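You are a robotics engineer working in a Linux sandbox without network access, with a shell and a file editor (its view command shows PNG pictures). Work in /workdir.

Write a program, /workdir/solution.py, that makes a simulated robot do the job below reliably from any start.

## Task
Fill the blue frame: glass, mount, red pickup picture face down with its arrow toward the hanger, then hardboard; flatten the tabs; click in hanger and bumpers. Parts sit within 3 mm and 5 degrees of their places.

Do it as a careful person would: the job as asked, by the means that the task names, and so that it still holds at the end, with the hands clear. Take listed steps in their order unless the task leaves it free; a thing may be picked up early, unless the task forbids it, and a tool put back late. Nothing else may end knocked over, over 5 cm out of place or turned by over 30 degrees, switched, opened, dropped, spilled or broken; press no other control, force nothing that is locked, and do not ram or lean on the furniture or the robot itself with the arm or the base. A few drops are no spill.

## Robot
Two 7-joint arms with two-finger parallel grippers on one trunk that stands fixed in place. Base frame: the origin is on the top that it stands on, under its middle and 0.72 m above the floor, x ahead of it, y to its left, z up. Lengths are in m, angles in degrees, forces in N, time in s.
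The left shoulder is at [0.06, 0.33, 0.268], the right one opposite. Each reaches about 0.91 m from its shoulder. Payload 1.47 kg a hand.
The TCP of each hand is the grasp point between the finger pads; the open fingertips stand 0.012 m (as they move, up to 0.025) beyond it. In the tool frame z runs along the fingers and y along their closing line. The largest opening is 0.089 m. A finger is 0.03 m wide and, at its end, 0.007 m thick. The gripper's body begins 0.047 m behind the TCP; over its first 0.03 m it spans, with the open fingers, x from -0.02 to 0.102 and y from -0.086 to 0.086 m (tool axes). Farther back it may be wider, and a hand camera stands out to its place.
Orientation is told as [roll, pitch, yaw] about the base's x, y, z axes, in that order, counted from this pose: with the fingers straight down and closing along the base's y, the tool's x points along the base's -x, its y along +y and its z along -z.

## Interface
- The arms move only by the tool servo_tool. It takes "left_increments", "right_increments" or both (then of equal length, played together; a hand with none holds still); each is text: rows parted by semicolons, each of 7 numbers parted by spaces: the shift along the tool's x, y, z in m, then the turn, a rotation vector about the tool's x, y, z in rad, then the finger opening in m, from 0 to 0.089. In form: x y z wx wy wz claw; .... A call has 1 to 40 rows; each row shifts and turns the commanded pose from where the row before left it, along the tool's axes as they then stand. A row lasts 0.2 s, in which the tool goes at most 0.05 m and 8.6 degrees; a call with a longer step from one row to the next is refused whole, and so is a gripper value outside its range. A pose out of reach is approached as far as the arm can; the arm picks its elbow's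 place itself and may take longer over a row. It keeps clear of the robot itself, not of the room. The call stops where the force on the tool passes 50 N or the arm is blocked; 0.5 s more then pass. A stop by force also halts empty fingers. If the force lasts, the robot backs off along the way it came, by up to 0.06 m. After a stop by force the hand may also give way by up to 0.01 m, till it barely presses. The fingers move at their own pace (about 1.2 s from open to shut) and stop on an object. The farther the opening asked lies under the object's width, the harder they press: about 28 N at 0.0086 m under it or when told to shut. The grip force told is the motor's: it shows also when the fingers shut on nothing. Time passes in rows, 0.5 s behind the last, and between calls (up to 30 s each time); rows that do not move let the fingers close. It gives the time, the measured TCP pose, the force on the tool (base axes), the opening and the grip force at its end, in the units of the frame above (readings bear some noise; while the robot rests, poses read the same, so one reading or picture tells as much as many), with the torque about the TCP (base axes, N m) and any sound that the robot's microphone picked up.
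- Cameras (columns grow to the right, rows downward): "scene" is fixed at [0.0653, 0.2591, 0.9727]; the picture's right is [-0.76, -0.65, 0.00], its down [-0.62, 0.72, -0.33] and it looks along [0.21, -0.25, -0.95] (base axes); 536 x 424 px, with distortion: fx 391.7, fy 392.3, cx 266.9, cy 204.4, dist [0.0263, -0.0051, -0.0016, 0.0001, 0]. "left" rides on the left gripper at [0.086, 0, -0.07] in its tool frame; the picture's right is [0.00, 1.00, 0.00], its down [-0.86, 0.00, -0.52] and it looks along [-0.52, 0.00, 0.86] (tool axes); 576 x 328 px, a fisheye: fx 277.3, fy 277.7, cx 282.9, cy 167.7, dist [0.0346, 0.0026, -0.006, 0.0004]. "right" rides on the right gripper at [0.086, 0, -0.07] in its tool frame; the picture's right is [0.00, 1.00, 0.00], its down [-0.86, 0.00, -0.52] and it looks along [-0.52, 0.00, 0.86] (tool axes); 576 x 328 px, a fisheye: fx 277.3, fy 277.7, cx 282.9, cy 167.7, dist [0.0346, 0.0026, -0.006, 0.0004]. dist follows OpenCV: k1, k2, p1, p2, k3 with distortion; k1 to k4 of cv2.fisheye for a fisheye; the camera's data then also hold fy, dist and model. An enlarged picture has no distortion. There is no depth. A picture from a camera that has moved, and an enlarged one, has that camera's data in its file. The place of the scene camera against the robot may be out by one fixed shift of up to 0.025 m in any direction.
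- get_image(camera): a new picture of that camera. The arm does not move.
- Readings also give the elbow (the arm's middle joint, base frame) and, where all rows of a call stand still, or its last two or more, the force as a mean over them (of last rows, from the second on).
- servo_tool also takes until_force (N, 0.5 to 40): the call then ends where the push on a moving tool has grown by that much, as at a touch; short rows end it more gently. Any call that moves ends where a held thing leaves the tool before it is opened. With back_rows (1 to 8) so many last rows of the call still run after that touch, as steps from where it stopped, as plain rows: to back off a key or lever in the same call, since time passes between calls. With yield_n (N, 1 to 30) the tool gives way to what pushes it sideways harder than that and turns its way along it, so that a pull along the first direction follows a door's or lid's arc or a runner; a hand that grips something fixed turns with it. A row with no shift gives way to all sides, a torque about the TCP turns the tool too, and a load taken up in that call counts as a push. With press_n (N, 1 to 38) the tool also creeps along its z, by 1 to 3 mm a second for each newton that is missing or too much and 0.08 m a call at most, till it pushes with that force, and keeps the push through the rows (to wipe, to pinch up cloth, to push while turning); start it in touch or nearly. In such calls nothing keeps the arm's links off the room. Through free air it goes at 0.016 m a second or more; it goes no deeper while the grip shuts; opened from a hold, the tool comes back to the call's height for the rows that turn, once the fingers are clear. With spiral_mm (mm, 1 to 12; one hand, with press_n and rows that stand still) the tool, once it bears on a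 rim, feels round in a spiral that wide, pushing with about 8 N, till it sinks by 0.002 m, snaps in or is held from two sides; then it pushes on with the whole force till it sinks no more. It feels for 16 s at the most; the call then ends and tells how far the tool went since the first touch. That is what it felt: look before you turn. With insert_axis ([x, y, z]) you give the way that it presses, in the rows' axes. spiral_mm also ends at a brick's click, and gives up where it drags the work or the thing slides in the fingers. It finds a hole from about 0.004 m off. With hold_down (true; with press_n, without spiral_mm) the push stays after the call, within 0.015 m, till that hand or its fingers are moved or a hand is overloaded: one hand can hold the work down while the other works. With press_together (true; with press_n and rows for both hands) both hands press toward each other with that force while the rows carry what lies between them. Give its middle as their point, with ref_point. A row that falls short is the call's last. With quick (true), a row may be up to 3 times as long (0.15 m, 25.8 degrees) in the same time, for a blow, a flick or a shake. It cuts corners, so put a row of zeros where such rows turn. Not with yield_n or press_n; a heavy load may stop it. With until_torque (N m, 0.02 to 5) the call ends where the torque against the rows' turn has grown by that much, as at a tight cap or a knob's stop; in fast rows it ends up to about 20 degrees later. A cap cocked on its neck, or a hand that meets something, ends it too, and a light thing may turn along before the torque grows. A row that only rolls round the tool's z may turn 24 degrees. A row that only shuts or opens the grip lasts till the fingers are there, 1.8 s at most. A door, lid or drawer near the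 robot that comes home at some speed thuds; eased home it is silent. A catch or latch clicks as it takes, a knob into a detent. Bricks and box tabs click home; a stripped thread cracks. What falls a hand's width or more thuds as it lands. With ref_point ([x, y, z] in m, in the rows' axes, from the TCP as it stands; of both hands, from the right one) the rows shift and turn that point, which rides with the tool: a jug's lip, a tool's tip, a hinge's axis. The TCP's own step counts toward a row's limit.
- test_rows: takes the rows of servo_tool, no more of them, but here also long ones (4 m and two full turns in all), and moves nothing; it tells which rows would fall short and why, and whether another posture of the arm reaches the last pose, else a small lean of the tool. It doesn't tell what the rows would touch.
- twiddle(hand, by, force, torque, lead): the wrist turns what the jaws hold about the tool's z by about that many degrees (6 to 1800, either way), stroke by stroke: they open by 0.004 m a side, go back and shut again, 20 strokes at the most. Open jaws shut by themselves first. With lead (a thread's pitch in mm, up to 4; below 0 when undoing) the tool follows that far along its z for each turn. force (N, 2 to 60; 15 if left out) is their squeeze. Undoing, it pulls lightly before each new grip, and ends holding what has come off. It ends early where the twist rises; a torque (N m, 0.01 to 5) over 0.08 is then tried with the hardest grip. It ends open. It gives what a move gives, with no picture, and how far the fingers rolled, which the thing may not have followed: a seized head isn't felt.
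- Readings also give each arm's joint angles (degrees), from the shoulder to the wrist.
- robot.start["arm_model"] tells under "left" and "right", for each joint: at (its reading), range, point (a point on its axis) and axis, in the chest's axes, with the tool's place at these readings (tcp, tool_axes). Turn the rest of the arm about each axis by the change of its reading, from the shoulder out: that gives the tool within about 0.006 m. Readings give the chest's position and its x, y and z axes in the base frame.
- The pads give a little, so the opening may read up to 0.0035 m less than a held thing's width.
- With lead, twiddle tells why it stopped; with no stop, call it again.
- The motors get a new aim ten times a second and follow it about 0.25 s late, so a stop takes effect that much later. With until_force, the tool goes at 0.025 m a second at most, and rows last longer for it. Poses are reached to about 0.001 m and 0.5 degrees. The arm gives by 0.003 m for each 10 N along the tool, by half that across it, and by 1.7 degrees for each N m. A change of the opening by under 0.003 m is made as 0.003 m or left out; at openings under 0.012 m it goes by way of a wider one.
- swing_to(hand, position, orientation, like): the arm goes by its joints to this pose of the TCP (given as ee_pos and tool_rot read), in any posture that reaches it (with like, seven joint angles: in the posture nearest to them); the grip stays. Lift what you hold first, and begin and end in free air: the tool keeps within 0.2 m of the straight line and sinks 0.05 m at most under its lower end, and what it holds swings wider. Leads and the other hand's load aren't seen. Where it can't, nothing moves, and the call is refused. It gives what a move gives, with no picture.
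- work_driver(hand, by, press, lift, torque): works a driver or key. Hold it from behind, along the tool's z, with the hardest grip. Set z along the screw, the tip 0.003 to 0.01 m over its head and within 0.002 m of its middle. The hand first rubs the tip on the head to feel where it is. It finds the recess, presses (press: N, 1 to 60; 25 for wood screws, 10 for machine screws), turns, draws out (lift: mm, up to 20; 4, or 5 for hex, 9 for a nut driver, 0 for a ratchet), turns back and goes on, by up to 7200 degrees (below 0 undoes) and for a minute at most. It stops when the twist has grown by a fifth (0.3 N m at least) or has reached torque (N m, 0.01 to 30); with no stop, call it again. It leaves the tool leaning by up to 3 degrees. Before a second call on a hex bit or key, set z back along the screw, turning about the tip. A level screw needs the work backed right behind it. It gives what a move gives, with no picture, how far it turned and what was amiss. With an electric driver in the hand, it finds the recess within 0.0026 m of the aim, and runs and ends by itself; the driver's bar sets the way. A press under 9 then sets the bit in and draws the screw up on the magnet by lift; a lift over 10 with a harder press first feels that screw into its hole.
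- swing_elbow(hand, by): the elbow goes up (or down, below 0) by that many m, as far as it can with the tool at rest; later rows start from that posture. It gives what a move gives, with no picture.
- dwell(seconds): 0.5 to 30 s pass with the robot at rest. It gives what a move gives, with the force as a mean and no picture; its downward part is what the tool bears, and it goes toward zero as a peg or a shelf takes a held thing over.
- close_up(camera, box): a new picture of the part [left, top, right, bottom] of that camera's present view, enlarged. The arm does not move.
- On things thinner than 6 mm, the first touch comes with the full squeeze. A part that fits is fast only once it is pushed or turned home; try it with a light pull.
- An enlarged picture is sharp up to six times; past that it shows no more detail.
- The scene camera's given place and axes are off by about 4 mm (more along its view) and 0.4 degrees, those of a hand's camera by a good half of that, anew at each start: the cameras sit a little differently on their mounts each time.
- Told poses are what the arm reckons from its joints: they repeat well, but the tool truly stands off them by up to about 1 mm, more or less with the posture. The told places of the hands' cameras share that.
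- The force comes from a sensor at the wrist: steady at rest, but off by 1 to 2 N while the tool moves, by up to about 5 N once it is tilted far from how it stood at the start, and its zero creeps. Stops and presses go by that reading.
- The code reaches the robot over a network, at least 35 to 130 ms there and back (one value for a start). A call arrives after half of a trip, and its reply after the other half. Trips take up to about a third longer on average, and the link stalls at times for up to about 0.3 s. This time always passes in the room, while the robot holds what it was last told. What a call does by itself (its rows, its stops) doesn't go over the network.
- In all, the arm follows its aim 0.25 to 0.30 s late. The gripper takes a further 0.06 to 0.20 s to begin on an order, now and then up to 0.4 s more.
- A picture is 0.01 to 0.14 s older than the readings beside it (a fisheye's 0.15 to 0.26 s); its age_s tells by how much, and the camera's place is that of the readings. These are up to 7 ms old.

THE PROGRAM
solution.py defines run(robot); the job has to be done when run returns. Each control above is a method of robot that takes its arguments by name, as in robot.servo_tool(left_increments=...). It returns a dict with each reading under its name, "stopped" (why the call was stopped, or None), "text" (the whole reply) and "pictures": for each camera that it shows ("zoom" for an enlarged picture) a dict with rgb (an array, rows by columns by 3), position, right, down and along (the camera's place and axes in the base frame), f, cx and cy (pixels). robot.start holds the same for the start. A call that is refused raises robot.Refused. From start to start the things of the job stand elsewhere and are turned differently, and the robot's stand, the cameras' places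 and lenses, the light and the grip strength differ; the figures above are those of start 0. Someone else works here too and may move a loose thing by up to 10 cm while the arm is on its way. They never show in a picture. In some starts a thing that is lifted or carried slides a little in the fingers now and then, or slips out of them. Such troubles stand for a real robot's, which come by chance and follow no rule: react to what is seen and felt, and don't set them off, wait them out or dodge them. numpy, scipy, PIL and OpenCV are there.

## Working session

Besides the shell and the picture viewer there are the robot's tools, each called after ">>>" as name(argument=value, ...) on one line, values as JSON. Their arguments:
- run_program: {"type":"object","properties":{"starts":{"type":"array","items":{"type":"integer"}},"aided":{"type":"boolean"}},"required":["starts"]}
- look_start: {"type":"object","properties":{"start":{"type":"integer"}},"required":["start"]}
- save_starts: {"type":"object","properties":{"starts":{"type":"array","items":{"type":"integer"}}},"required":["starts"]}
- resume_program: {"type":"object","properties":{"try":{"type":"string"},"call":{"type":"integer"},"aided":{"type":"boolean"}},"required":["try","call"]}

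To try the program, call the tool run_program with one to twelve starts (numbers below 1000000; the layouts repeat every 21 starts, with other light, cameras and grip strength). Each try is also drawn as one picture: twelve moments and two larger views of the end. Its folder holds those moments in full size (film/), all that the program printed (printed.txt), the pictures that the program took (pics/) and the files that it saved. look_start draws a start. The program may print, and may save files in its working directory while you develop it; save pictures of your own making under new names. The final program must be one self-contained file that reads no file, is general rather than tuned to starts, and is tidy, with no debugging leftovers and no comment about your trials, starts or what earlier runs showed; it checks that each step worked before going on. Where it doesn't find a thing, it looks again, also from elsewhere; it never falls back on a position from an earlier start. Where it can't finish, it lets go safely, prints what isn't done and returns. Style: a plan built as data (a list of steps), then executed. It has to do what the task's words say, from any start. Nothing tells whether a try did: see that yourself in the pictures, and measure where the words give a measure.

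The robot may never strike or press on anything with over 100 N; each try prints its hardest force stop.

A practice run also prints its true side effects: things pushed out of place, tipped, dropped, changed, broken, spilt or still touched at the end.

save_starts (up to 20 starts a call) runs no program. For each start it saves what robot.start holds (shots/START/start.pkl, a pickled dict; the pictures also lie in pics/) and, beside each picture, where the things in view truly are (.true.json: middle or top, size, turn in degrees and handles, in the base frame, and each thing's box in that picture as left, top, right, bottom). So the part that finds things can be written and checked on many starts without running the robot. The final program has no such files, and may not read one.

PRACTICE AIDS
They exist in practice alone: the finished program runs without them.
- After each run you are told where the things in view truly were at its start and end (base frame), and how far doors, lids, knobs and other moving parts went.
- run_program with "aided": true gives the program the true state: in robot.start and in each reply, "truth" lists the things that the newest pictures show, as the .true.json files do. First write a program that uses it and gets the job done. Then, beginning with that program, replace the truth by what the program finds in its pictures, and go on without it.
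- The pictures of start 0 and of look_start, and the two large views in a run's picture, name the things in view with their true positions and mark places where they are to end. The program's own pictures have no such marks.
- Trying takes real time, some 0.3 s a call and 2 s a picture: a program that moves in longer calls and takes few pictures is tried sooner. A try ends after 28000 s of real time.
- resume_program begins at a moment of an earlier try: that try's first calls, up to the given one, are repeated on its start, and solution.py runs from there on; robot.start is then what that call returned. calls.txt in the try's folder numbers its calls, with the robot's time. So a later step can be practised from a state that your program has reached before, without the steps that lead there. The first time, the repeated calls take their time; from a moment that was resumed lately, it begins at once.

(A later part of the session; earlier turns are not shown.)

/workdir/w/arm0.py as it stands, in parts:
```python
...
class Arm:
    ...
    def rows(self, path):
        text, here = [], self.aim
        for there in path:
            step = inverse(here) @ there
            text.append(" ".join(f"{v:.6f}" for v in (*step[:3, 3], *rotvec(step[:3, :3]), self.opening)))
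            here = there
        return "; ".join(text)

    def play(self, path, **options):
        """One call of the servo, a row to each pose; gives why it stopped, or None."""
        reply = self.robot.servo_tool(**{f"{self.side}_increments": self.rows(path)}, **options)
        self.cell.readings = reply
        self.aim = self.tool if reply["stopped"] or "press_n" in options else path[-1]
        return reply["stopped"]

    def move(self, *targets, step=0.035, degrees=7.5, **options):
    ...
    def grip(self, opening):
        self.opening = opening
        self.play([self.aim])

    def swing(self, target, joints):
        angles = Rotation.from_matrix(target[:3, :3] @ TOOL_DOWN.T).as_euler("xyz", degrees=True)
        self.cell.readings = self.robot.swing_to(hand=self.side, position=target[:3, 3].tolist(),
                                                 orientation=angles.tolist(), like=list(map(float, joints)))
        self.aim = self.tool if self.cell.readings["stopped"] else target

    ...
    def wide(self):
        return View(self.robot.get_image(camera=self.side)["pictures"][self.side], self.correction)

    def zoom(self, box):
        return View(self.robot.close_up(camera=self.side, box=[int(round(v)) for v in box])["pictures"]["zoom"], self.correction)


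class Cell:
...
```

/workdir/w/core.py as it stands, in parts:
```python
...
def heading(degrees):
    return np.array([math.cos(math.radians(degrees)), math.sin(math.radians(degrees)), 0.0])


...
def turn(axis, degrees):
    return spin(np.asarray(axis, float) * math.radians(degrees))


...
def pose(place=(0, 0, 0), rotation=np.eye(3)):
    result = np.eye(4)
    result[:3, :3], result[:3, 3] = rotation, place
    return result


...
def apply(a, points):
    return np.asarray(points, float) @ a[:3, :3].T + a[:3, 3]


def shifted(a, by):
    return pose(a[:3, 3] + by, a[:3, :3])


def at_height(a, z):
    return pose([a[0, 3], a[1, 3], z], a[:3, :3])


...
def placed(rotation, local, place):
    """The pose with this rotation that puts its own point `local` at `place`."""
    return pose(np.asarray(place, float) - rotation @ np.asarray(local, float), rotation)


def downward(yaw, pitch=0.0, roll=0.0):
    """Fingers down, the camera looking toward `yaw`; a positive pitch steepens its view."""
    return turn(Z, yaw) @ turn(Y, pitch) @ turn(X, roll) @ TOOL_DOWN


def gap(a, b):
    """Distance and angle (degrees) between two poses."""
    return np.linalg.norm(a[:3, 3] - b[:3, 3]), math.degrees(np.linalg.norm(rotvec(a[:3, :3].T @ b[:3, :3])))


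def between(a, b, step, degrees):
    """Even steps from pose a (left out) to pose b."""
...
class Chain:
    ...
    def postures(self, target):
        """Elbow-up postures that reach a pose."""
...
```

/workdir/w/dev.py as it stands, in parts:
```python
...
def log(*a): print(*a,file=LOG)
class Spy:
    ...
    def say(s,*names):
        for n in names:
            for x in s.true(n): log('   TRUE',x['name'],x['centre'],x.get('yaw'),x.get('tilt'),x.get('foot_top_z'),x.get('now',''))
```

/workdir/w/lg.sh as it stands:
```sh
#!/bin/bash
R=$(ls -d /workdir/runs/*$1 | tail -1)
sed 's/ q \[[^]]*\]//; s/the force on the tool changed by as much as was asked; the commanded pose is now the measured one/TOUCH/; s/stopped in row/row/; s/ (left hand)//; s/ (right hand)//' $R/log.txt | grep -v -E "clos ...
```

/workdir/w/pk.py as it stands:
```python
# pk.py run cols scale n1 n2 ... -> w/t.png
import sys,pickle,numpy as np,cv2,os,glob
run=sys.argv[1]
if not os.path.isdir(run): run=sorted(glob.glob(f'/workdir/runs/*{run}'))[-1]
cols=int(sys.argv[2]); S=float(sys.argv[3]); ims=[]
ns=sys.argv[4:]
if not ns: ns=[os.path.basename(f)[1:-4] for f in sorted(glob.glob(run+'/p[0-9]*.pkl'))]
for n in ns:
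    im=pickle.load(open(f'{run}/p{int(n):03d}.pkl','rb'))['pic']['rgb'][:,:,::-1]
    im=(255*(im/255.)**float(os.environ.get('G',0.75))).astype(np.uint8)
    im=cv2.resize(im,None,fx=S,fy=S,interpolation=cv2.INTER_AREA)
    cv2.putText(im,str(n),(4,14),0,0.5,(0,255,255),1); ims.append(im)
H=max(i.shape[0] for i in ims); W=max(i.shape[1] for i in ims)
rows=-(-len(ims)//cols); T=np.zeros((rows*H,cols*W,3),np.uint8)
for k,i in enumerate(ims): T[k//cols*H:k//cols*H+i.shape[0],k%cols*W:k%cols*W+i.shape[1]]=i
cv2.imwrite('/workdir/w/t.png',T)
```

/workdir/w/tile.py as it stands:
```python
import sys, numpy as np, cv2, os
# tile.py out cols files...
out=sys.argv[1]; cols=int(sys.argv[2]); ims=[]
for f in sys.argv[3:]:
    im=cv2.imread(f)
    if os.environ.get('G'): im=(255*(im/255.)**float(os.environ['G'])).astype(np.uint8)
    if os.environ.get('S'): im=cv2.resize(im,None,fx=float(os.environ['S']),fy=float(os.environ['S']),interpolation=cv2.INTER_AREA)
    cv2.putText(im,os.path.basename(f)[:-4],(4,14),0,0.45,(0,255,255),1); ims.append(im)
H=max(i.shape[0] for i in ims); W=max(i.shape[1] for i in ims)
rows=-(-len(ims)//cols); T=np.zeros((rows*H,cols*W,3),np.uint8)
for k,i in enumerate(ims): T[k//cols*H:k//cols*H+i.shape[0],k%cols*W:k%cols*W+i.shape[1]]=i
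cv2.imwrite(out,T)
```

View /workdir/w/t.png

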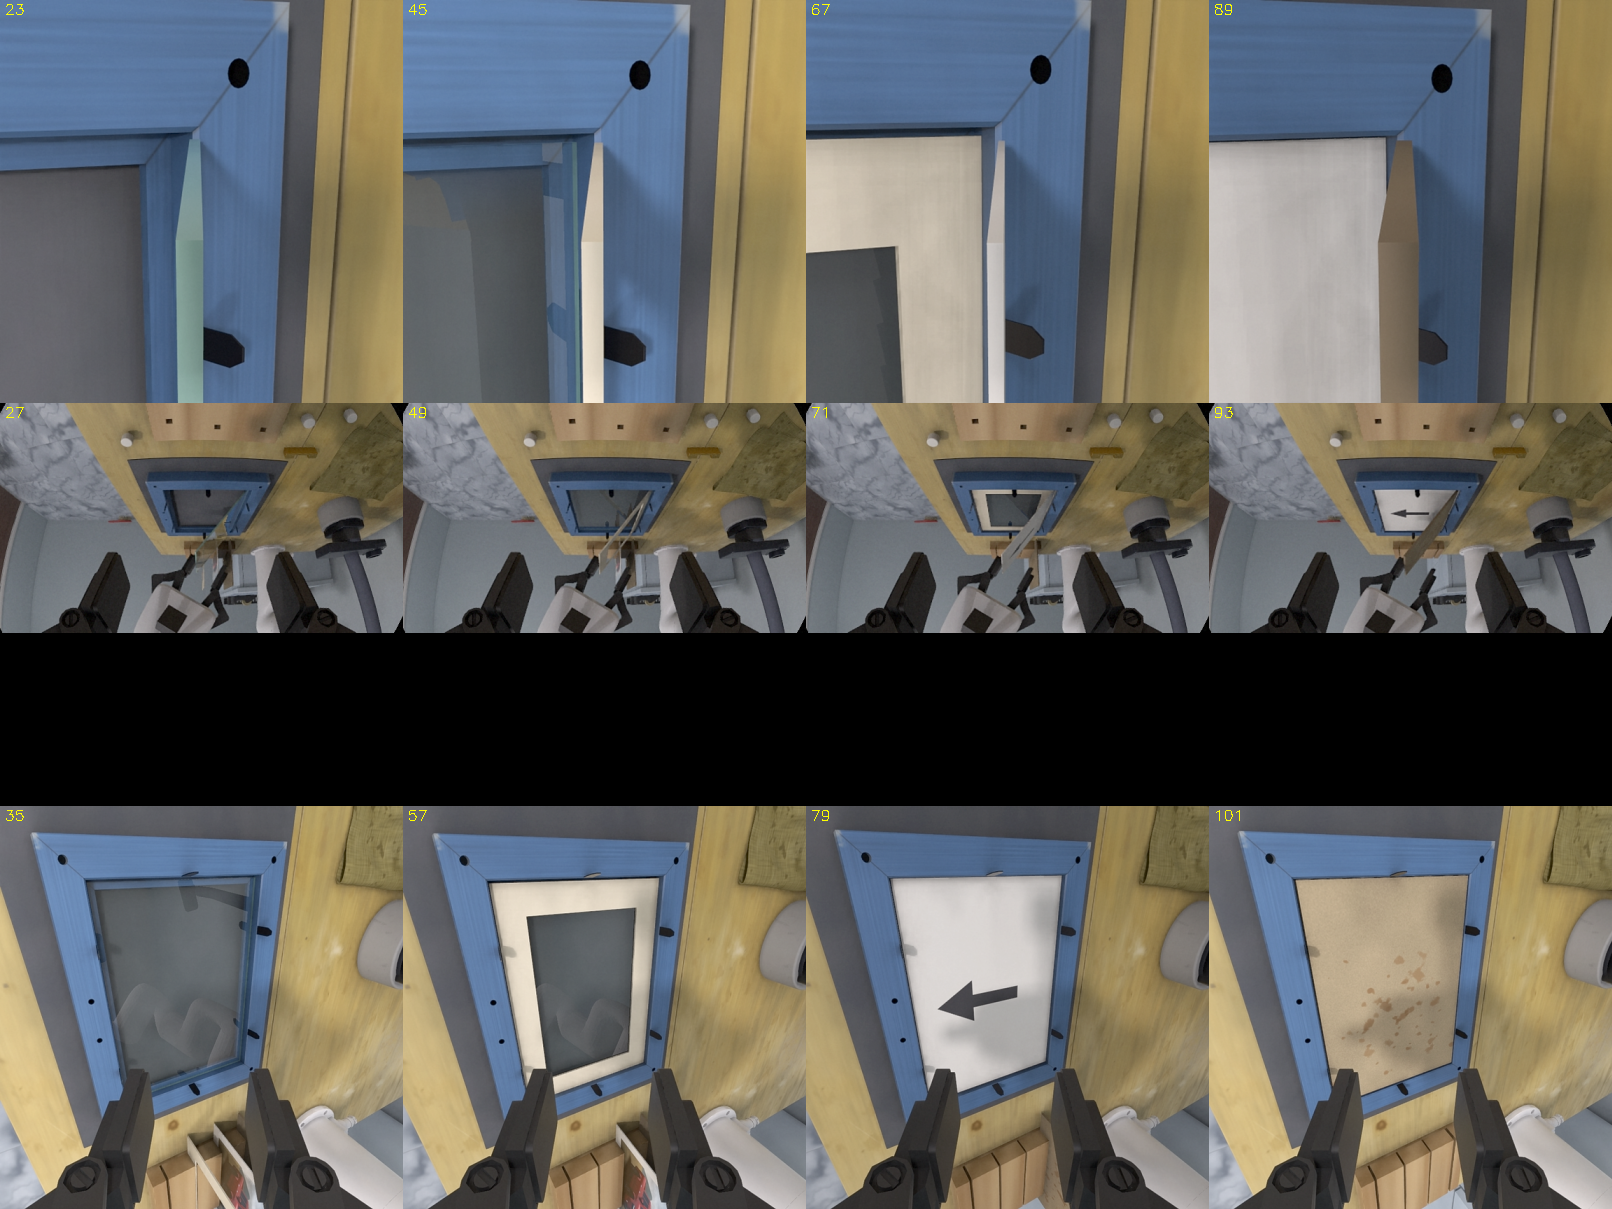

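```bash
cd /workdir; grep -i -B1 -A3 "short" runs/006_start4/printed.txt | cut -c1-700 | head -20; cat > w/e11.py <<'E'
def tip(w): return 0.0115+0.055*(math.sqrt(1-(w/0.11-0.148)**2)-0.75)
def run(robot):
    robot=Spy(robot); c=Cell(robot); a=c.left; b=c.right
    def go(arm,T): arm.swing(T,arm.chain.postures(T)[0])
    def test(arm,*path):
        P=[arm.aim]
        for t in path: P+=between(P[-1],t,0.004,3)
        r=robot.test_rows(**{arm.side+'_increments':arm.rows(P[1:41])}); log('TEST',len(P)-1,{k:v for k,v in r.items() if k not in('truth','pictures','text')})
    go(a,pose([0.40,0.30,0.30],downward(180)))
    # hanger at (0.178,-0.151), yaw 9, pegs toward +y
    Hc=np.array([0.178,-0.1515,0.006]); R=downward(-81); w=0.044; tp=np.array([0,0,tip(w)])
    b.opening=0.056
    go(b,placed(R,tp,Hc+Z*0.08)); b.move(b.aim); b.zoom([213,60,353,200])
    b.move(placed(R,tp,Hc+Z*0.03)); b.zoom([213,90,353,230])
    b.move(placed(R,tp,Hc-Z*0.003),step=0.004,until_force=3); b.zoom([213,130,353,270]); b.grip(0.03); b.zoom([213,130,353,270]); robot.say('hanger')
    b.move(shifted(b.aim,Z*0.12))
    M=np.array([0.33,0.0,0.12]); loc=tp-Z*0.003
    G=downward(90,45)   # leaning toward +y? 
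    G=downward(-90,45)
    go(b,placed(G,loc,M)); b.zoom([213,130,353,270]); robot.say('hanger')
    log('G axes',G.T)
    # taker: z along giver's +x, closing along giver's z
    for sgn in (1,-1):
        K=np.array([sgn*G[:,1], sgn*G[:,2], G[:,0]]).T
        log(np.linalg.det(K),a.chain.postures(placed(K,[0,0,0.085],M)))
    K=np.array([G[:,1], G[:,2], G[:,0]]).T
    if K[0,0]<0: K=K@turn(Z,180)
    a.opening=0.026; a.move(a.aim)
    go(a,placed(K,[0,0,0.085],M)); a.zoom([213,60,353,200]); a.wide(); b.wide()
    test(a,placed(K,[0,0,0.02],M))
    a.move(placed(K,[0,0,0.045],M),step=0.01); a.zoom([213,110,353,250])
    a.move(placed(K,[0,0,0.0265],M),step=0.004,until_force=3); a.zoom([213,130,353,270]); b.zoom([213,130,353,270]); robot.say('hanger')
    a.grip(0.0); log(c.readings['right_contact_force']); b.grip(0.056); robot.say('hanger'); a.zoom([213,130,353,270])
    b.move(b.aim@pose([0,0,-0.08])); a.zoom([213,130,353,270]); robot.say('hanger')
    go(b,pose([0.35,-0.55,0.3],downward(180)))
    F=pose([0.295,0.01,0.02],turn(Z,-90)); H=apply(F,[0,0.077,0])
    R=downward(90); tp=[0,0,0.025]
    go(a,placed(R,tp,H+Z*0.05)); a.zoom([213,90,353,230]); a.move(placed(R,tp,H+Z*0.016)); a.zoom([213,130,353,270])
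    a.move(shifted(a.aim,-Z*0.02),until_force=3,step=0.002); a.zoom([213,130,353,270]); robot.say('hanger')
    a.play([a.aim]*2,press_n=35,spiral_mm=3); a.zoom([213,130,353,270]); robot.say('hanger','frame')
    a.grip(0.026); a.move(shifted(a.aim,Z*0.06)); a.zoom([213,90,353,230]); robot.say('hanger','frame')
    # near the right base
    for P,yaw,pitch in (([0.133,-0.286],210,0),([0.133,-0.286],30,0),([0.133,-0.286],30,10),([0.127,-0.254],16,0)):
        R=downward(yaw,pitch); T=placed(R,tp,[P[0]+0.12*math.cos(.55),P[1]+0.12*math.sin(.55),0.06])
        try:
            a.move(at_height(a.aim,0.15)); go(a,T); test(a,placed(R,tp,[*P,0.01]))
        except Exception as e: log('X',repr(e))
E
cat w/core.py w/arm0.py w/dev.py w/e11.py > solution.py
```

```text
21
left hand would fall short: row 16, 17, 18, 19, 20, 21 (row 16: the arm would meet the robot's body; short by 0.01 m and 0.0 degrees; no clear posture reaches the last pose from here)
dict_keys(['stopped', 'text', 'left hand would fall short', 'truth', 'pictures'])
move left [0.33 0.2  0.25] [ 0.  0. 90.] err [0.6 0.5 0.1] 0.41 F [0.2, -0.1, 0.3] w 0.0887 q [55.4, -38.7, -24.1, 143.9, -15.6, 72.9, -49.6] t 15.0 None
move left [0.332 0.275 0.2  ] [ 0.  0. 90.] err [-1.1 -0.7  0. ] 0.28 F [-0.2, 0.0, 0.5] w 0.0255 q [48.2, -45.1, -32.3, 153.6, -23.8, 68.7, -56.4] t 16.8 None
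pic 3 {'left': (328, 576, 3)}
```

>>> resume_program(try="009_start4", call=101, aided=true)

```text
start 4: the program crashed; ended at 143 s after 14 calls; force stops 0; side effects: fp hanger is still touched; picture: runs/015_start4/film.png
truly, at the start (base frame, m): blue frame middle [0.295, 0.01, 0.011], turned 90.0 degrees; glass pane middle [0.332, 0.285, 0.069], turned 90.0 degrees; window mount middle [0.294, 0.285, 0.069], turned 90.0 degrees; red pickup picture middle [0.256, 0.285, 0.069], turned 90.0 degrees; small hardboard back middle [0.218, 0.285, 0.069], turned 90.0 degrees; wall bumper middle [0.389, -0.174, 0.008], turned -91.0 degrees; wall bumper middle [0.146, -0.228, 0.008], turned 132.0 degrees; wall bumper middle [0.194, -0.208, 0.008], turned -108.0 degrees; wall bumper middle [0.187, -0.254, 0.008], turned 74.0 degrees; brass hanger middle [0.178, -0.151, 0.006], turned 9.0 degrees; left steel tab middle [0.295, -0.083, 0.026], turned to 100.0 degrees (shut 0.0, open 100.0); right steel tab middle [0.295, 0.103, 0.026], turned to 100.0 degrees (shut 0.0, open 100.0); far left steel tab middle [0.227, -0.04, 0.026], turned to 100.0 degrees (shut 0.0, open 100.0); far right steel tab middle [0.227, 0.06, 0.026], turned to 100.0 degrees (shut 0.0, open 100.0); scrap tray middle [0.29, -0.5, 0.013], turned 90.0 degrees
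truly, at the end (base frame, m): blue frame middle [0.295, 0.01, 0.011], turned 90.0 degrees; glass pane middle [0.294, 0.011, 0.011], turned 90.0 degrees; red pickup picture middle [0.294, 0.01, 0.014], turned 90.0 degrees; small hardboard back middle [0.294, 0.01, 0.016], turned 90.0 degrees; wall bumper middle [0.389, -0.174, 0.008], turned -91.0 degrees; wall bumper middle [0.146, -0.228, 0.008], turned 132.0 degrees; wall bumper middle [0.194, -0.208, 0.008], turned -108.0 degrees; wall bumper middle [0.187, -0.254, 0.008], turned 74.0 degrees; brass hanger middle [0.33, 0.0, 0.12], turned 0.0 degrees; near left steel tab middle [0.363, -0.04, 0.026], turned to 100.0 degrees (shut 0.0, open 100.0); left steel tab middle [0.295, -0.083, 0.026], turned to 100.0 degrees (shut 0.0, open 100.0); near right steel tab middle [0.363, 0.06, 0.026], turned to 100.0 degrees (shut 0.0, open 100.0); far left steel tab middle [0.227, -0.04, 0.026], turned to 100.0 degrees (shut 0.0, open 100.0); right steel tab middle [0.295, 0.103, 0.026], turned to 100.0 degrees (shut 0.0, open 100.0); far right steel tab middle [0.227, 0.06, 0.026], turned to 100.0 degrees (shut 0.0, open 100.0); rag middle [0.005, -0.14, 0.002], its own corners [[0.096, -0.243, 0.001], [0.115, -0.214, 0.003], [-0.101, -0.205, 0.004], [-0.112, -0.21, 0.001]], 50% lying open
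truly, parts that move: left steel tab turns from 0 (shut) to 100 (open) degrees: 100 at the start, 100 to 100 on the way, 100 at the end; right steel tab turns from 0 (shut) to 100 (open) degrees: 100 at the start, 100 to 100 on the way, 100 at the end; far left steel tab turns from 0 (shut) to 100 (open) degrees: 100 at the start, 100 to 100 on the way, 100 at the end; far right steel tab turns from 0 (shut) to 100 (open) degrees: 100 at the start, 100 to 100 on the way, 100 at the end; near left steel tab turns from 0 (shut) to 100 (open) degrees: 100 at the start, 100 to 100 on the way, 100 at the end; near right steel tab turns from 0 (shut) to 100 (open) degrees: 100 at the start, 100 to 100 on the way, 100 at the end
Traceback (most recent call last):
  File "solution.py", line 372, in run
    go(a,placed(K,[0,0,0.085],M)); a.zoom([213,60,353,200]); a.wide(); b.wide()
    ~~^^^^^^^^^^^^^^^^^^^^^^^^^^^
  File "solution.py", line 347, in go
    def go(arm,T): arm.swing(T,arm.chain.postures(T)[0])
                               ~~~~~~~~~~~~~~~~~~~~~^^^
IndexError: list index out of range
```

```bash
cd /workdir; sed -i 's/    G=downward(-90,45)/    G=downward(90,-45)/' w/e11.py; cat w/core.py w/arm0.py w/dev.py w/e11.py > solution.py
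```

```text
(no output)
```

>>> resume_program(try="009_start4", call=101, aided=true)

```text
start 4: the program ran to its end; ended at 189 s after 53 calls; force stops 0; side effects: none; picture: runs/016_start4/film.png
truly, at the start (base frame, m): blue frame middle [0.295, 0.01, 0.011], turned 90.0 degrees; glass pane middle [0.332, 0.285, 0.069], turned 90.0 degrees; window mount middle [0.294, 0.285, 0.069], turned 90.0 degrees; red pickup picture middle [0.256, 0.285, 0.069], turned 90.0 degrees; small hardboard back middle [0.218, 0.285, 0.069], turned 90.0 degrees; wall bumper middle [0.389, -0.174, 0.008], turned -91.0 degrees; wall bumper middle [0.146, -0.228, 0.008], turned 132.0 degrees; wall bumper middle [0.194, -0.208, 0.008], turned -108.0 degrees; wall bumper middle [0.187, -0.254, 0.008], turned 74.0 degrees; brass hanger middle [0.178, -0.151, 0.006], turned 9.0 degrees; left steel tab middle [0.295, -0.083, 0.026], turned to 100.0 degrees (shut 0.0, open 100.0); right steel tab middle [0.295, 0.103, 0.026], turned to 100.0 degrees (shut 0.0, open 100.0); far left steel tab middle [0.227, -0.04, 0.026], turned to 100.0 degrees (shut 0.0, open 100.0); far right steel tab middle [0.227, 0.06, 0.026], turned to 100.0 degrees (shut 0.0, open 100.0); scrap tray middle [0.29, -0.5, 0.013], turned 90.0 degrees
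truly, at the end (base frame, m): blue frame middle [0.296, 0.011, 0.011], turned 90.0 degrees; glass pane middle [0.296, 0.011, 0.011], turned 90.0 degrees; window mount middle [0.296, 0.011, 0.013], turned 90.0 degrees; red pickup picture middle [0.296, 0.01, 0.014], turned 90.0 degrees; small hardboard back middle [0.296, 0.01, 0.016], turned 90.0 degrees; wall bumper middle [0.389, -0.174, 0.008], turned -91.0 degrees; wall bumper middle [0.146, -0.228, 0.008], turned 132.0 degrees; wall bumper middle [0.194, -0.208, 0.008], turned -108.0 degrees; wall bumper middle [0.187, -0.254, 0.008], turned 74.0 degrees; brass hanger middle [0.373, 0.011, 0.022], turned 91.0 degrees; left steel tab middle [0.296, -0.082, 0.026], turned to 100.0 degrees (shut 0.0, open 100.0); far left steel tab middle [0.228, -0.039, 0.026], turned to 100.0 degrees (shut 0.0, open 100.0); near left steel tab middle [0.364, -0.039, 0.026], turned to 100.0 degrees (shut 0.0, open 100.0); rag middle [0.005, -0.14, 0.002], its own corners [[0.096, -0.243, 0.001], [0.115, -0.214, 0.003], [-0.101, -0.205, 0.004], [-0.112, -0.21, 0.001]], 50% lying open; far right steel tab middle [0.228, 0.061, 0.026], turned to 100.0 degrees (shut 0.0, open 100.0); near right steel tab middle [0.364, 0.061, 0.026], turned to 100.0 degrees (shut 0.0, open 100.0)
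truly, parts that move: left steel tab turns from 0 (shut) to 100 (open) degrees: 100 at the start, 100 to 100 on the way, 100 at the end; right steel tab turns from 0 (shut) to 100 (open) degrees: 100 at the start, 100 to 100 on the way, 100 at the end; far left steel tab turns from 0 (shut) to 100 (open) degrees: 100 at the start, 100 to 100 on the way, 100 at the end; far right steel tab turns from 0 (shut) to 100 (open) degrees: 100 at the start, 100 to 100 on the way, 100 at the end; near left steel tab turns from 0 (shut) to 100 (open) degrees: 100 at the start, 100 to 100 on the way, 100 at the end; near right steel tab turns from 0 (shut) to 100 (open) degrees: 100 at the start, 100 to 100 on the way, 100 at the end
```

```bash
cd /workdir; W=260 w/lg.sh _start4 | sed -E 's/T \[[^]]*\] //; s/row [0-9]+: the force on the tool changed.*/TOUCH/' | tail -n +4; python3 w/pk.py _start4 6 0.5
```

```text
#5 133.3 servo r [0.1781, -0.1516, 0.0592] [-0.1, 0.1, -80.9] F [0.0, -0.5, 0.2] w 0.056 0.0   
#7 135.8 servo r [0.1782, -0.151, 0.0262] [-0.1, 0.2, -80.9] F [-0.1, -0.4, 0.2] w 0.056 0.1 {'until_force': 3}  
#9 137.3 servo r [0.1782, -0.1511, 0.0261] [0.0, 0.2, -80.9] F [0.1, -0.4, 0.4] w 0.0441 28.0   
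   TRUE brass hanger [0.178, -0.151, 0.006] 9.0 90 [0.0, 0.012] 
#11 138.8 servo r [0.1776, -0.152, 0.1456] [-0.1, 0.1, -80.9] F [0.2, -0.5, -0.4] w 0.0441 28.0   
#12 142.4 swing r [0.3297, -0.0147, 0.1347] [0.2, -44.8, 90.0] F [-0.2, -0.6, 0.0] w 0.0441 28.1   
   TRUE brass hanger [0.33, 0.0, 0.121] -180.0 45 [0.111, 0.131] 
G axes [[-0.   -0.71 -0.71]
 [-1.    0.    0.  ]
 [ 0.    0.71 -0.71]]
1.0 [array([ 29.98, -23.71,   0.  , 157.94,  66.98,  41.72, 158.85]), array([ 56.54, -26.76, -25.  , 159.41,  56.41,  31.99, 165.71]), array([  2.65, -26.  ,  25.  , 157.02,  74.32,  52.01, 154.81]), array([-27.12, -38.11,  50.  , 156.21,  83.35,  69.96, 151.4
1.0 [array([ 30.  , -23.73,   0.  , 157.95,  66.98,  41.71, -21.12]), array([ 56.56, -26.78, -25.  , 159.42,  56.4 ,  31.98, -14.27]), array([  2.66, -26.02,  25.  , 157.03,  74.32,  52.01, -25.17]), array([ 79.95, -37.73, -50.  , 162.6 ,  28.52,  20.82,   5.4
#14 143.7 servo l [0.3996, 0.2993, 0.2998] [0.1, -0.2, -180.0] F [-0.1, 0.1, 0.5] w 0.0261 0.2   
#15 145.8 swing l [0.33, 0.0603, 0.1799] [45.0, 0.2, -179.9] F [0.3, 0.5, 0.6] w 0.0261 0.0   
TEST 17 {'stopped': None, 'every row is in reach': ''}
#20 147.5 servo l [0.3302, 0.0313, 0.1518] [45.0, 0.3, -180.0] F [0.2, 0.5, 0.6] w 0.0261 0.0   
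#22 149.2 servo l [0.33, 0.0184, 0.1387] [45.0, 0.3, -180.0] F [0.0, 0.6, 0.8] w 0.0261 0.0 {'until_force': 3}  
   TRUE brass hanger [0.33, 0.0, 0.121] -180.0 45 [0.111, 0.13] 
#25 150.8 servo l [0.3302, 0.0182, 0.1388] [45.1, 0.0, -179.9] F [0.3, -0.1, 1.5] w 0.0119 27.8   
[-0.3, 0.0, -0.6]
#26 152.0 servo r [0.3298, -0.0144, 0.1345] [0.1, -44.8, 90.1] F [0.0, -0.5, 0.3] w 0.0563 0.1   
   TRUE brass hanger [0.329, 0.0, 0.12] -180.0 45 [0.111, 0.13] 
#28 153.3 servo r [0.3294, -0.0716, 0.1905] [-0.2, -44.9, 90.1] F [0.1, -0.5, 0.1] w 0.0563 0.1   
   TRUE brass hanger [0.329, 0.0, 0.12] -180.0 45 [0.111, 0.13] 
#30 156.3 swing r [0.35, -0.5508, 0.3003] [0.0, 0.2, -179.9] F [0.0, -0.5, 0.1] w 0.0563 0.1   
#31 158.7 swing l [0.3724, 0.0102, 0.0945] [0.1, 0.0, 89.7] F [0.0, 0.3, 0.3] w 0.0119 27.4   
#33 159.6 servo l [0.3719, 0.0102, 0.0602] [0.2, 0.1, 89.9] F [-0.1, 0.5, 0.5] w 0.0119 27.5   
#35 161.9 servo l [0.372, 0.0095, 0.0484] [0.2, 0.1, 89.9] F [-0.1, 0.6, 1.0] w 0.0119 28.0 {'until_force': 3} TOUCH
   TRUE brass hanger [0.372, 0.01, 0.023] 90.0 0 [0.015, 0.03] 
#37 172.0 servo l [0.3731, 0.0096, 0.047] [-0.2, -0.3, 90.8] F [-0.7, 1.1, 1.8] w 0.0119 28.0 {'press_n': 35, 'spiral_mm': 3} row 2: it sank and bears again, or is held from two sides; the commanded pose is now the measured one {'the left
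   TRUE brass hanger [0.373, 0.011, 0.022] 91.0 0 [0.014, 0.029] 
   TRUE blue frame [0.296, 0.011, 0.011] 90.0 0 [0.002, 0.02] 
#39 173.3 servo l [0.3731, 0.0096, 0.0469] [-0.2, -0.3, 90.8] F [0.2, 0.4, 0.6] w 0.0255 0.0   
#40 174.3 servo l [0.3732, 0.0096, 0.107] [-0.2, -0.2, 90.8] F [0.4, -0.2, 0.3] w 0.0255 0.2   
   TRUE brass hanger [0.373, 0.011, 0.022] 91.0 0 [0.014, 0.029] 
   TRUE blue frame [0.296, 0.011, 0.011] 90.0 0 [0.002, 0.02] 
#42 175.4 servo l [0.3735, 0.0098, 0.1506] [-0.3, -0.2, 90.8] F [0.1, 0.2, 0.7] w 0.0255 0.0   
#43 179.1 swing l [0.2352, -0.2229, 0.0846] [0.2, 0.1, -150.1] F [0.0, -0.1, 1.0] w 0.0255 0.1   
TEST 33 {'stopped': None, 'left hand would fall short': 'row 13, 14, 15, 16, 17, 18, 19, 20, 21, 22, 23, 24, 25, 26, 27, 28, 29, 30, 31, 32, 33 (row 13: the arm would meet the other arm; short by 0.004 m and 0.0 degrees; no clear posture reaches the last pose 
#45 180.2 servo l [0.2352, -0.2228, 0.1496] [0.0, 0.1, -150.1] F [0.0, -0.7, 0.9] w 0.0255 0.1   
#46 184.5 swing l [0.2352, -0.2228, 0.0845] [0.0, -0.2, 30.0] F [0.2, -0.2, 0.7] w 0.0255 0.0   
TEST 33 {'stopped': None, 'left hand would fall short': "row 9, 10, 11, 12, 13, 14, 15, 16, 17, 18, 19, 20, 21, 22, 23, 24, 25, 26, 27, 28, 29, 30, 31, 32, 33 (row 9: the arm would meet the robot's body; short by 0.004 m and 0.0 degrees; no clear posture reach
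#48 185.5 servo l [0.2357, -0.2235, 0.1313] [-0.1, -0.2, 30.1] F [0.3, 0.0, 0.2] w 0.0255 0.1   
#49 186.8 swing l [0.2393, -0.2212, 0.0841] [0.2, 9.8, 30.0] F [0.0, 0.4, 0.7] w 0.0255 0.0   
TEST 33 {'stopped': None, 'left hand would fall short': "row 15, 16, 17, 18, 19, 20, 21, 22, 23, 24, 25, 26, 27, 28, 29, 30, 31, 32, 33 (row 15: the arm would meet the robot's body; short by 0.004 m and 0.0 degrees; no clear posture reaches the last pose from 
#51 187.8 servo l [0.2393, -0.2214, 0.131] [0.0, 10.0, 30.0] F [-0.2, 0.1, 0.6] w 0.0255 0.0   
#52 188.9 swing l [0.2296, -0.1918, 0.0853] [0.0, -0.2, 16.1] F [0.2, 0.1, 0.3] w 0.0255 0.1   
TEST 33 {'stopped': None, 'left hand would fall short': 'row 14, 15, 16, 17, 18, 19, 20, 21, 22, 23, 24, 25, 26, 27, 28, 29, 30, 31, 32, 33 (row 14: the arm would meet the other arm; short by 0.003 m and 0.0 degrees; no clear posture reaches the last pose from
```

View /workdir/w/t.png

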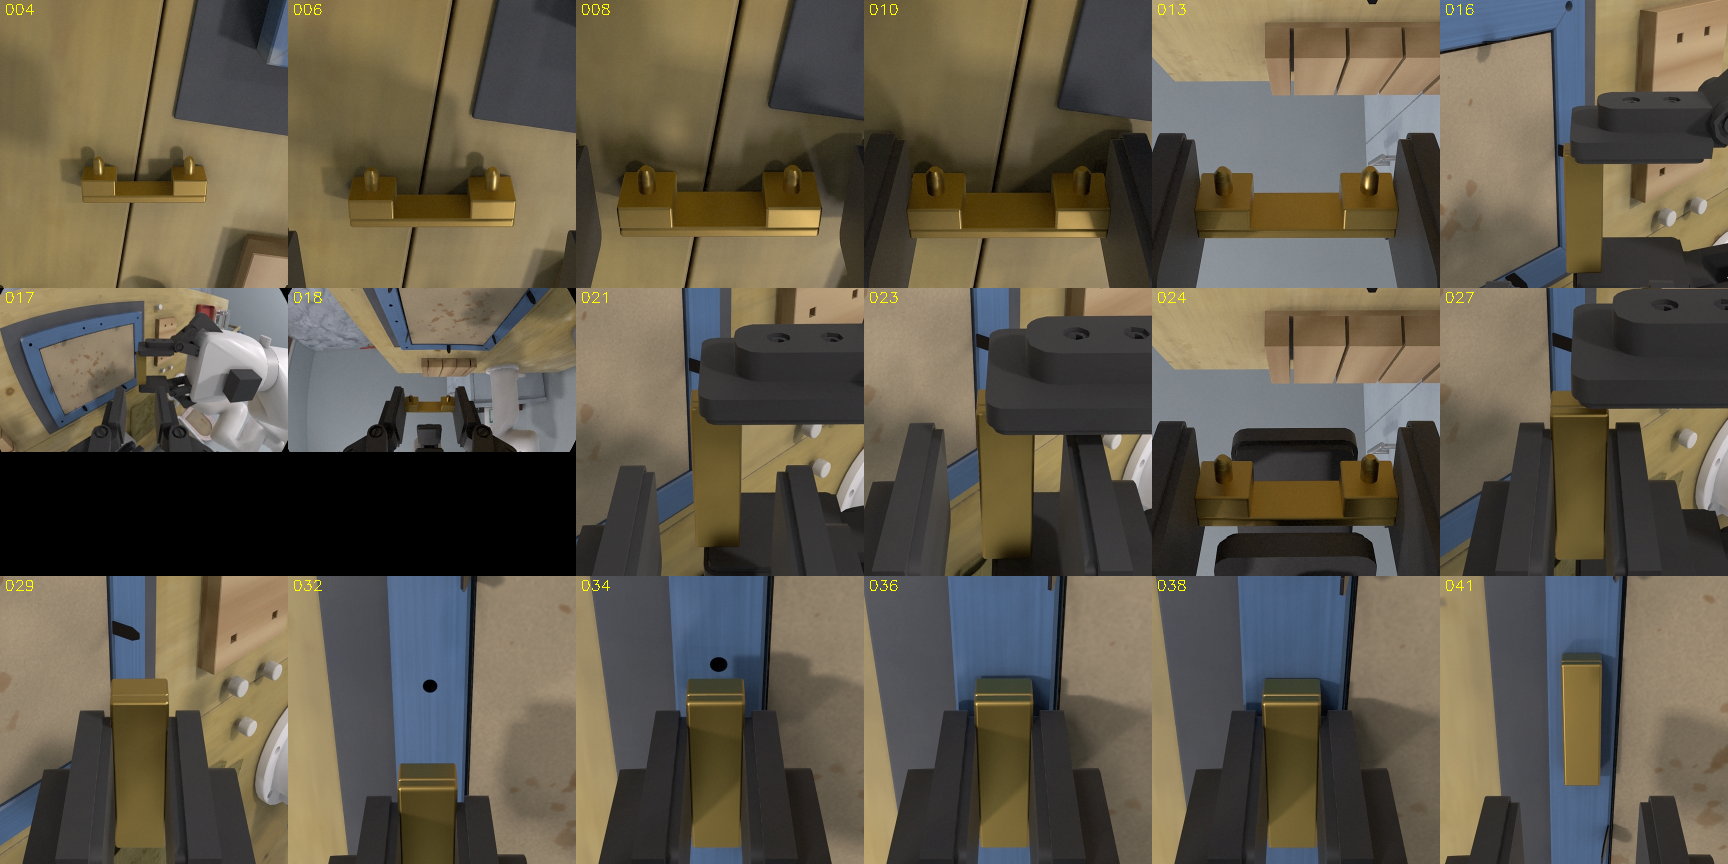

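```bash
cd /workdir; grep TEST runs/016_start4/log.txt | sed -E 's/row [0-9, ]+\(/(/' | cut -c1-420; grep -E "^#(30|43|46|49|52) " runs/016_start4/log.txt | grep -o "q \[.*\]"; cat > w/e12.py <<'E'
import re
def run(robot):
    robot=Spy(robot,False); c=Cell(robot); a=c.left; b=c.right
    tp=[0,0,0.025]
    def go(arm,T,k=0):
        q=arm.chain.postures(T); arm.swing(T,q[k]); return q[k]
    def test(arm,t,n=40):
        P=[arm.aim]+between(arm.aim,t,gap(arm.aim,t)[0]/n*1.001,30)
        r=robot.test_rows(**{arm.side+'_increments':arm.rows(P[1:41])})
        m=re.search(r'\(row (\d+): ([^;]*);',r['text'])
        if not m: return P[-1],'ok'
        return P[int(m.group(1))-1],m.group(2)
    a.grip(0.026); b.grip(0.026)
    go(a,pose([0.40,0.30,0.30],downward(180)))
    B=np.array([0.06,-0.33,0.008])
    for az in (35,):
      for dy,pitch,roll in ((0,0,0),(0,15,0),(0,30,0),(0,45,0),(180,0,0),(180,-15,0),(180,-30,0),(180,-40,0),(90,0,0),(90,0,15),(90,0,30),(45,30,0),(-45,30,0)):
        R=downward(az+dy,pitch,roll)
        try:
            b.move(at_height(b.aim,0.2)); q=go(b,placed(R,tp,B+heading(az)*0.22+Z*0.05))
            T,why=test(b,placed(R,tp,B+heading(az)*0.06+Z*0.0))
            log('right',az,dy,pitch,roll,'r %.3f'%np.linalg.norm((apply(T,tp)-B)[:2]),why,q.round())
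        except Exception as e: log('X',dy,pitch,roll,repr(e)[:200])
    for park in ([0.35,-0.55,0.3],[0.2,-0.75,0.35]):
      b.move(at_height(b.aim,0.3)); log('park',go(b,pose(park,downward(180 if park[0]>.3 else 120))))
      for az in (35,):
        for dy,pitch,k in ((180,0,0),(180,0,1),(180,0,2),(180,-15,0),(180,-30,0),(0,15,0),(0,30,0),(0,45,0),(35,30,0),(215,-30,0)):
          R=downward(az+dy,pitch)
          try:
            a.move(at_height(a.aim,0.2)); q=go(a,placed(R,tp,B+heading(az)*0.22+Z*0.05),k)
            T,why=test(a,placed(R,tp,B+heading(az)*0.06+Z*0.0))
            log('left',az,dy,pitch,'r %.3f'%np.linalg.norm((apply(T,tp)-B)[:2]),why,q.round())
          except Exception as e: log('X',dy,pitch,repr(e)[:200])
      a.move(at_height(a.aim,0.2)); go(a,pose([0.40,0.0,0.30],downward(180)))
E
cat w/core.py w/arm0.py w/dev.py w/e12.py > solution.py
```

```text
TEST 17 {'stopped': None, 'every row is in reach': ''}
TEST 33 {'stopped': None, 'left hand would fall short': '(row 13: the arm would meet the other arm; short by 0.004 m and 0.0 degrees; no clear posture reaches the last pose from here)'}
TEST 33 {'stopped': None, 'left hand would fall short': "(row 9: the arm would meet the robot's body; short by 0.004 m and 0.0 degrees; no clear posture reaches the last pose from here)"}
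TEST 33 {'stopped': None, 'left hand would fall short': "(row 15: the arm would meet the robot's body; short by 0.004 m and 0.0 degrees; no clear posture reaches the last pose from here)"}
TEST 33 {'stopped': None, 'left hand would fall short': '(row 14: the arm would meet the other arm; short by 0.003 m and 0.0 degrees; no clear posture reaches the last pose from here)'}
q [-35, -22, -2, 127, 0, 75, -37]
q [73, 30, 0, 100, 0, 49, 102]
q [71, 30, 2, 100, -2, 50, -77]
q [66, 30, 3, 102, 11, 48, -89]
q [70, 25, 2, 109, -2, 46, -91]
```

>>> run_program(starts=[4], aided=true)

```text
start 4: the program ran to its end; ended at 145 s after 108 calls; force stops 0; side effects: none; picture: runs/017_start4/film.png
truly, at the start (base frame, m): blue frame middle [0.295, 0.01, 0.011], turned 90.0 degrees; glass pane middle [0.332, 0.285, 0.069], turned 90.0 degrees; window mount middle [0.294, 0.285, 0.069], turned 90.0 degrees; red pickup picture middle [0.256, 0.285, 0.069], turned 90.0 degrees; small hardboard back middle [0.218, 0.285, 0.069], turned 90.0 degrees; wall bumper middle [0.389, -0.174, 0.008], turned -91.0 degrees; wall bumper middle [0.146, -0.228, 0.008], turned 132.0 degrees; wall bumper middle [0.194, -0.208, 0.008], turned -108.0 degrees; wall bumper middle [0.187, -0.254, 0.008], turned 74.0 degrees; brass hanger middle [0.178, -0.151, 0.006], turned 9.0 degrees; left steel tab middle [0.295, -0.083, 0.026], turned to 100.0 degrees (shut 0.0, open 100.0); right steel tab middle [0.295, 0.103, 0.026], turned to 100.0 degrees (shut 0.0, open 100.0); far left steel tab middle [0.227, -0.04, 0.026], turned to 100.0 degrees (shut 0.0, open 100.0); far right steel tab middle [0.227, 0.06, 0.026], turned to 100.0 degrees (shut 0.0, open 100.0); scrap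 tray middle [0.29, -0.5, 0.013], turned 90.0 degrees
truly, at the end (base frame, m): blue frame middle [0.295, 0.01, 0.011], turned 90.0 degrees; glass pane middle [0.332, 0.285, 0.069], turned 90.0 degrees; window mount middle [0.294, 0.285, 0.069], turned 90.0 degrees; red pickup picture middle [0.256, 0.285, 0.069], turned 90.0 degrees; small hardboard back middle [0.218, 0.285, 0.069], turned 90.0 degrees; wall bumper middle [0.389, -0.174, 0.008], turned -91.0 degrees; wall bumper middle [0.146, -0.228, 0.008], turned 132.0 degrees; wall bumper middle [0.194, -0.208, 0.008], turned -108.0 degrees; wall bumper middle [0.187, -0.254, 0.008], turned 74.0 degrees; brass hanger middle [0.178, -0.151, 0.006], turned 9.0 degrees; left steel tab middle [0.295, -0.083, 0.026], turned to 100.0 degrees (shut 0.0, open 100.0); large picture frame middle [-0.005, -0.6, 0.008], turned -87.0 degrees; grey frame glass middle [-0.005, -0.6, 0.007], turned -87.0 degrees; spotted backing board middle [-0.005, -0.6, 0.005], turned -87.0 degrees; scrap tray middle [0.29, -0.5, 0.013], turned 90.0 degrees
truly, parts that move: left steel tab turns from 0 (shut) to 100 (open) degrees: 100 at the start, 100 to 100 on the way, 100 at the end; right steel tab turns from 0 (shut) to 100 (open) degrees: 100 at the start, 100 to 100 on the way, 100 at the end; far left steel tab turns from 0 (shut) to 100 (open) degrees: 100 at the start, 100 to 100 on the way, 100 at the end; far right steel tab turns from 0 (shut) to 100 (open) degrees: 100 at the start, 100 to 100 on the way, 100 at the end
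```

```bash
cd /workdir; cat runs/017_start4/log.txt | cut -c1-200; ls runs/017_start4/film; G=0.75 python3 w/tile.py w/t.png 3 runs/017_start4/film/0[2479]*.png runs/004_start4/pics/028_scene.png runs/004_start4/pics/000_left.png
```

```text
right 35 0 0 0 r 0.176 the arm would meet the robot's body [  53.  -42.  -25.  176.  -23.   46. -164.]
right 35 0 15 0 r 0.140 the arm would meet the robot's body [  58.  -23.  -25.  163.  -11.   54. -171.]
X 0 30 0 IndexError('list index out of range')
right 35 0 45 0 r 0.080 the arm would meet the robot's body [ 85.  16. -50. 136.   9.  79. 170.]
right 35 180 0 0 r 0.160 joint 2, 4 at its end (1 is at the shoulder) [ 35. -40.   0. 177.  -0.  43.   0.]
right 35 180 -15 0 r 0.092 the arm would meet the robot's body [ 35. -21.   0. 163.   0.  53.   0.]
right 35 180 -30 0 r 0.088 the arm would meet the robot's body [ 35.  -5.   0. 149.   0.  66.   0.]
right 35 180 -40 0 r 0.088 the arm would meet the robot's body [ 35.   5.   0. 140.   0.  74.   0.]
right 35 90 0 0 r 0.160 joint 2, 4 at its end (1 is at the shoulder) [ 35. -40.   0. 177.  -0.  43.  90.]
right 35 90 0 15 r 0.112 the arm would meet the robot's body [ 35. -21.   0. 163.   0.  53.  90.]
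right 35 90 0 30 r 0.100 the arm would meet the robot's body [ 35.  -5.   0. 149.   0.  66.  90.]
right 35 45 30 0 r 0.104 the arm would meet the robot's body [ 50.  -9.   0. 154. -16.  63. 161.]
right 35 -45 30 0 r 0.100 the arm would meet the robot's body [  20.   -9.    0.  154.   16.   63. -161.]
park [-37.25 -22.43   0.   127.17  -0.    75.27 -37.23]
left 35 180 0 r 0.168 the arm would meet the other arm [ 71.  28.   0. 105.  -0.  48. 106.]
left 35 180 0 r 0.172 the arm would meet the other arm [ 93.  30. -25. 104.  16.  49.  96.]
left 35 180 0 r 0.164 the arm would meet the other arm [ 49.  30.  25. 104. -16.  49. 117.]
left 35 180 -15 r 0.104 the arm would meet the other arm [ 66.  26.   0. 109.  21.  44.  86.]
left 35 180 -30 r 0.088 the arm would meet the robot's body [ 61.  27.   0. 109.  42.  48.  66.]
left 35 0 15 r 0.140 the arm would meet the robot's body [ 66.  26.   0. 109.  21.  44. -94.]
left 35 0 30 r 0.108 the arm would meet the robot's body [  61.   27.    0.  109.   42.   48. -114.]
left 35 0 45 r 0.080 the arm would meet the robot's body [  55.   31.    0.  107.   57.   58. -129.]
left 35 35 30 r 0.108 the arm would meet the robot's body [ 68.  20.   0. 124.  58.  23. -93.]
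left 35 215 -30 r 0.096 the arm would meet the robot's body [ 68.  20.   0. 124.  58.  23.  87.]
park [-71.63  -6.92   0.   104.6   -0.    82.33 -11.61]
left 35 180 0 r 0.176 the arm would meet the other arm [ 71.  28.   0. 105.  -0.  48. 106.]
left 35 180 0 r 0.176 the arm would meet the other arm [ 93.  30. -25. 104.  16.  49.  96.]
left 35 180 0 r 0.176 the arm would meet the other arm [ 49.  30.  25. 104. -16.  49. 117.]
left 35 180 -15 r 0.108 the arm would meet the other arm [ 66.  26.   0. 109.  21.  44.  86.]
left 35 180 -30 r 0.088 the arm would meet the robot's body [ 61.  27.   0. 109.  42.  48.  66.]
left 35 0 15 r 0.140 the arm would meet the robot's body [ 66.  26.   0. 109.  21.  44. -94.]
left 35 0 30 r 0.108 the arm would meet the robot's body [  61.   27.    0.  109.   42.   48. -114.]
left 35 0 45 r 0.080 the arm would meet the robot's body [  55.   31.    0.  107.   57.   58. -129.]
left 35 35 30 r 0.108 the arm would meet the robot's body [ 68.  20.   0. 124.  58.  23. -93.]
left 35 215 -30 r 0.096 the arm would meet the robot's body [ 68.  20.   0. 124.  58.  23.  87.]
00_0s.png
01_13s.png
02_28s.png
03_41s.png
04_52s.png
05_64s.png
06_81s.png
07_93s.png
08_106s.png
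09_119s.png
10_134s.png
11_145s.png
```

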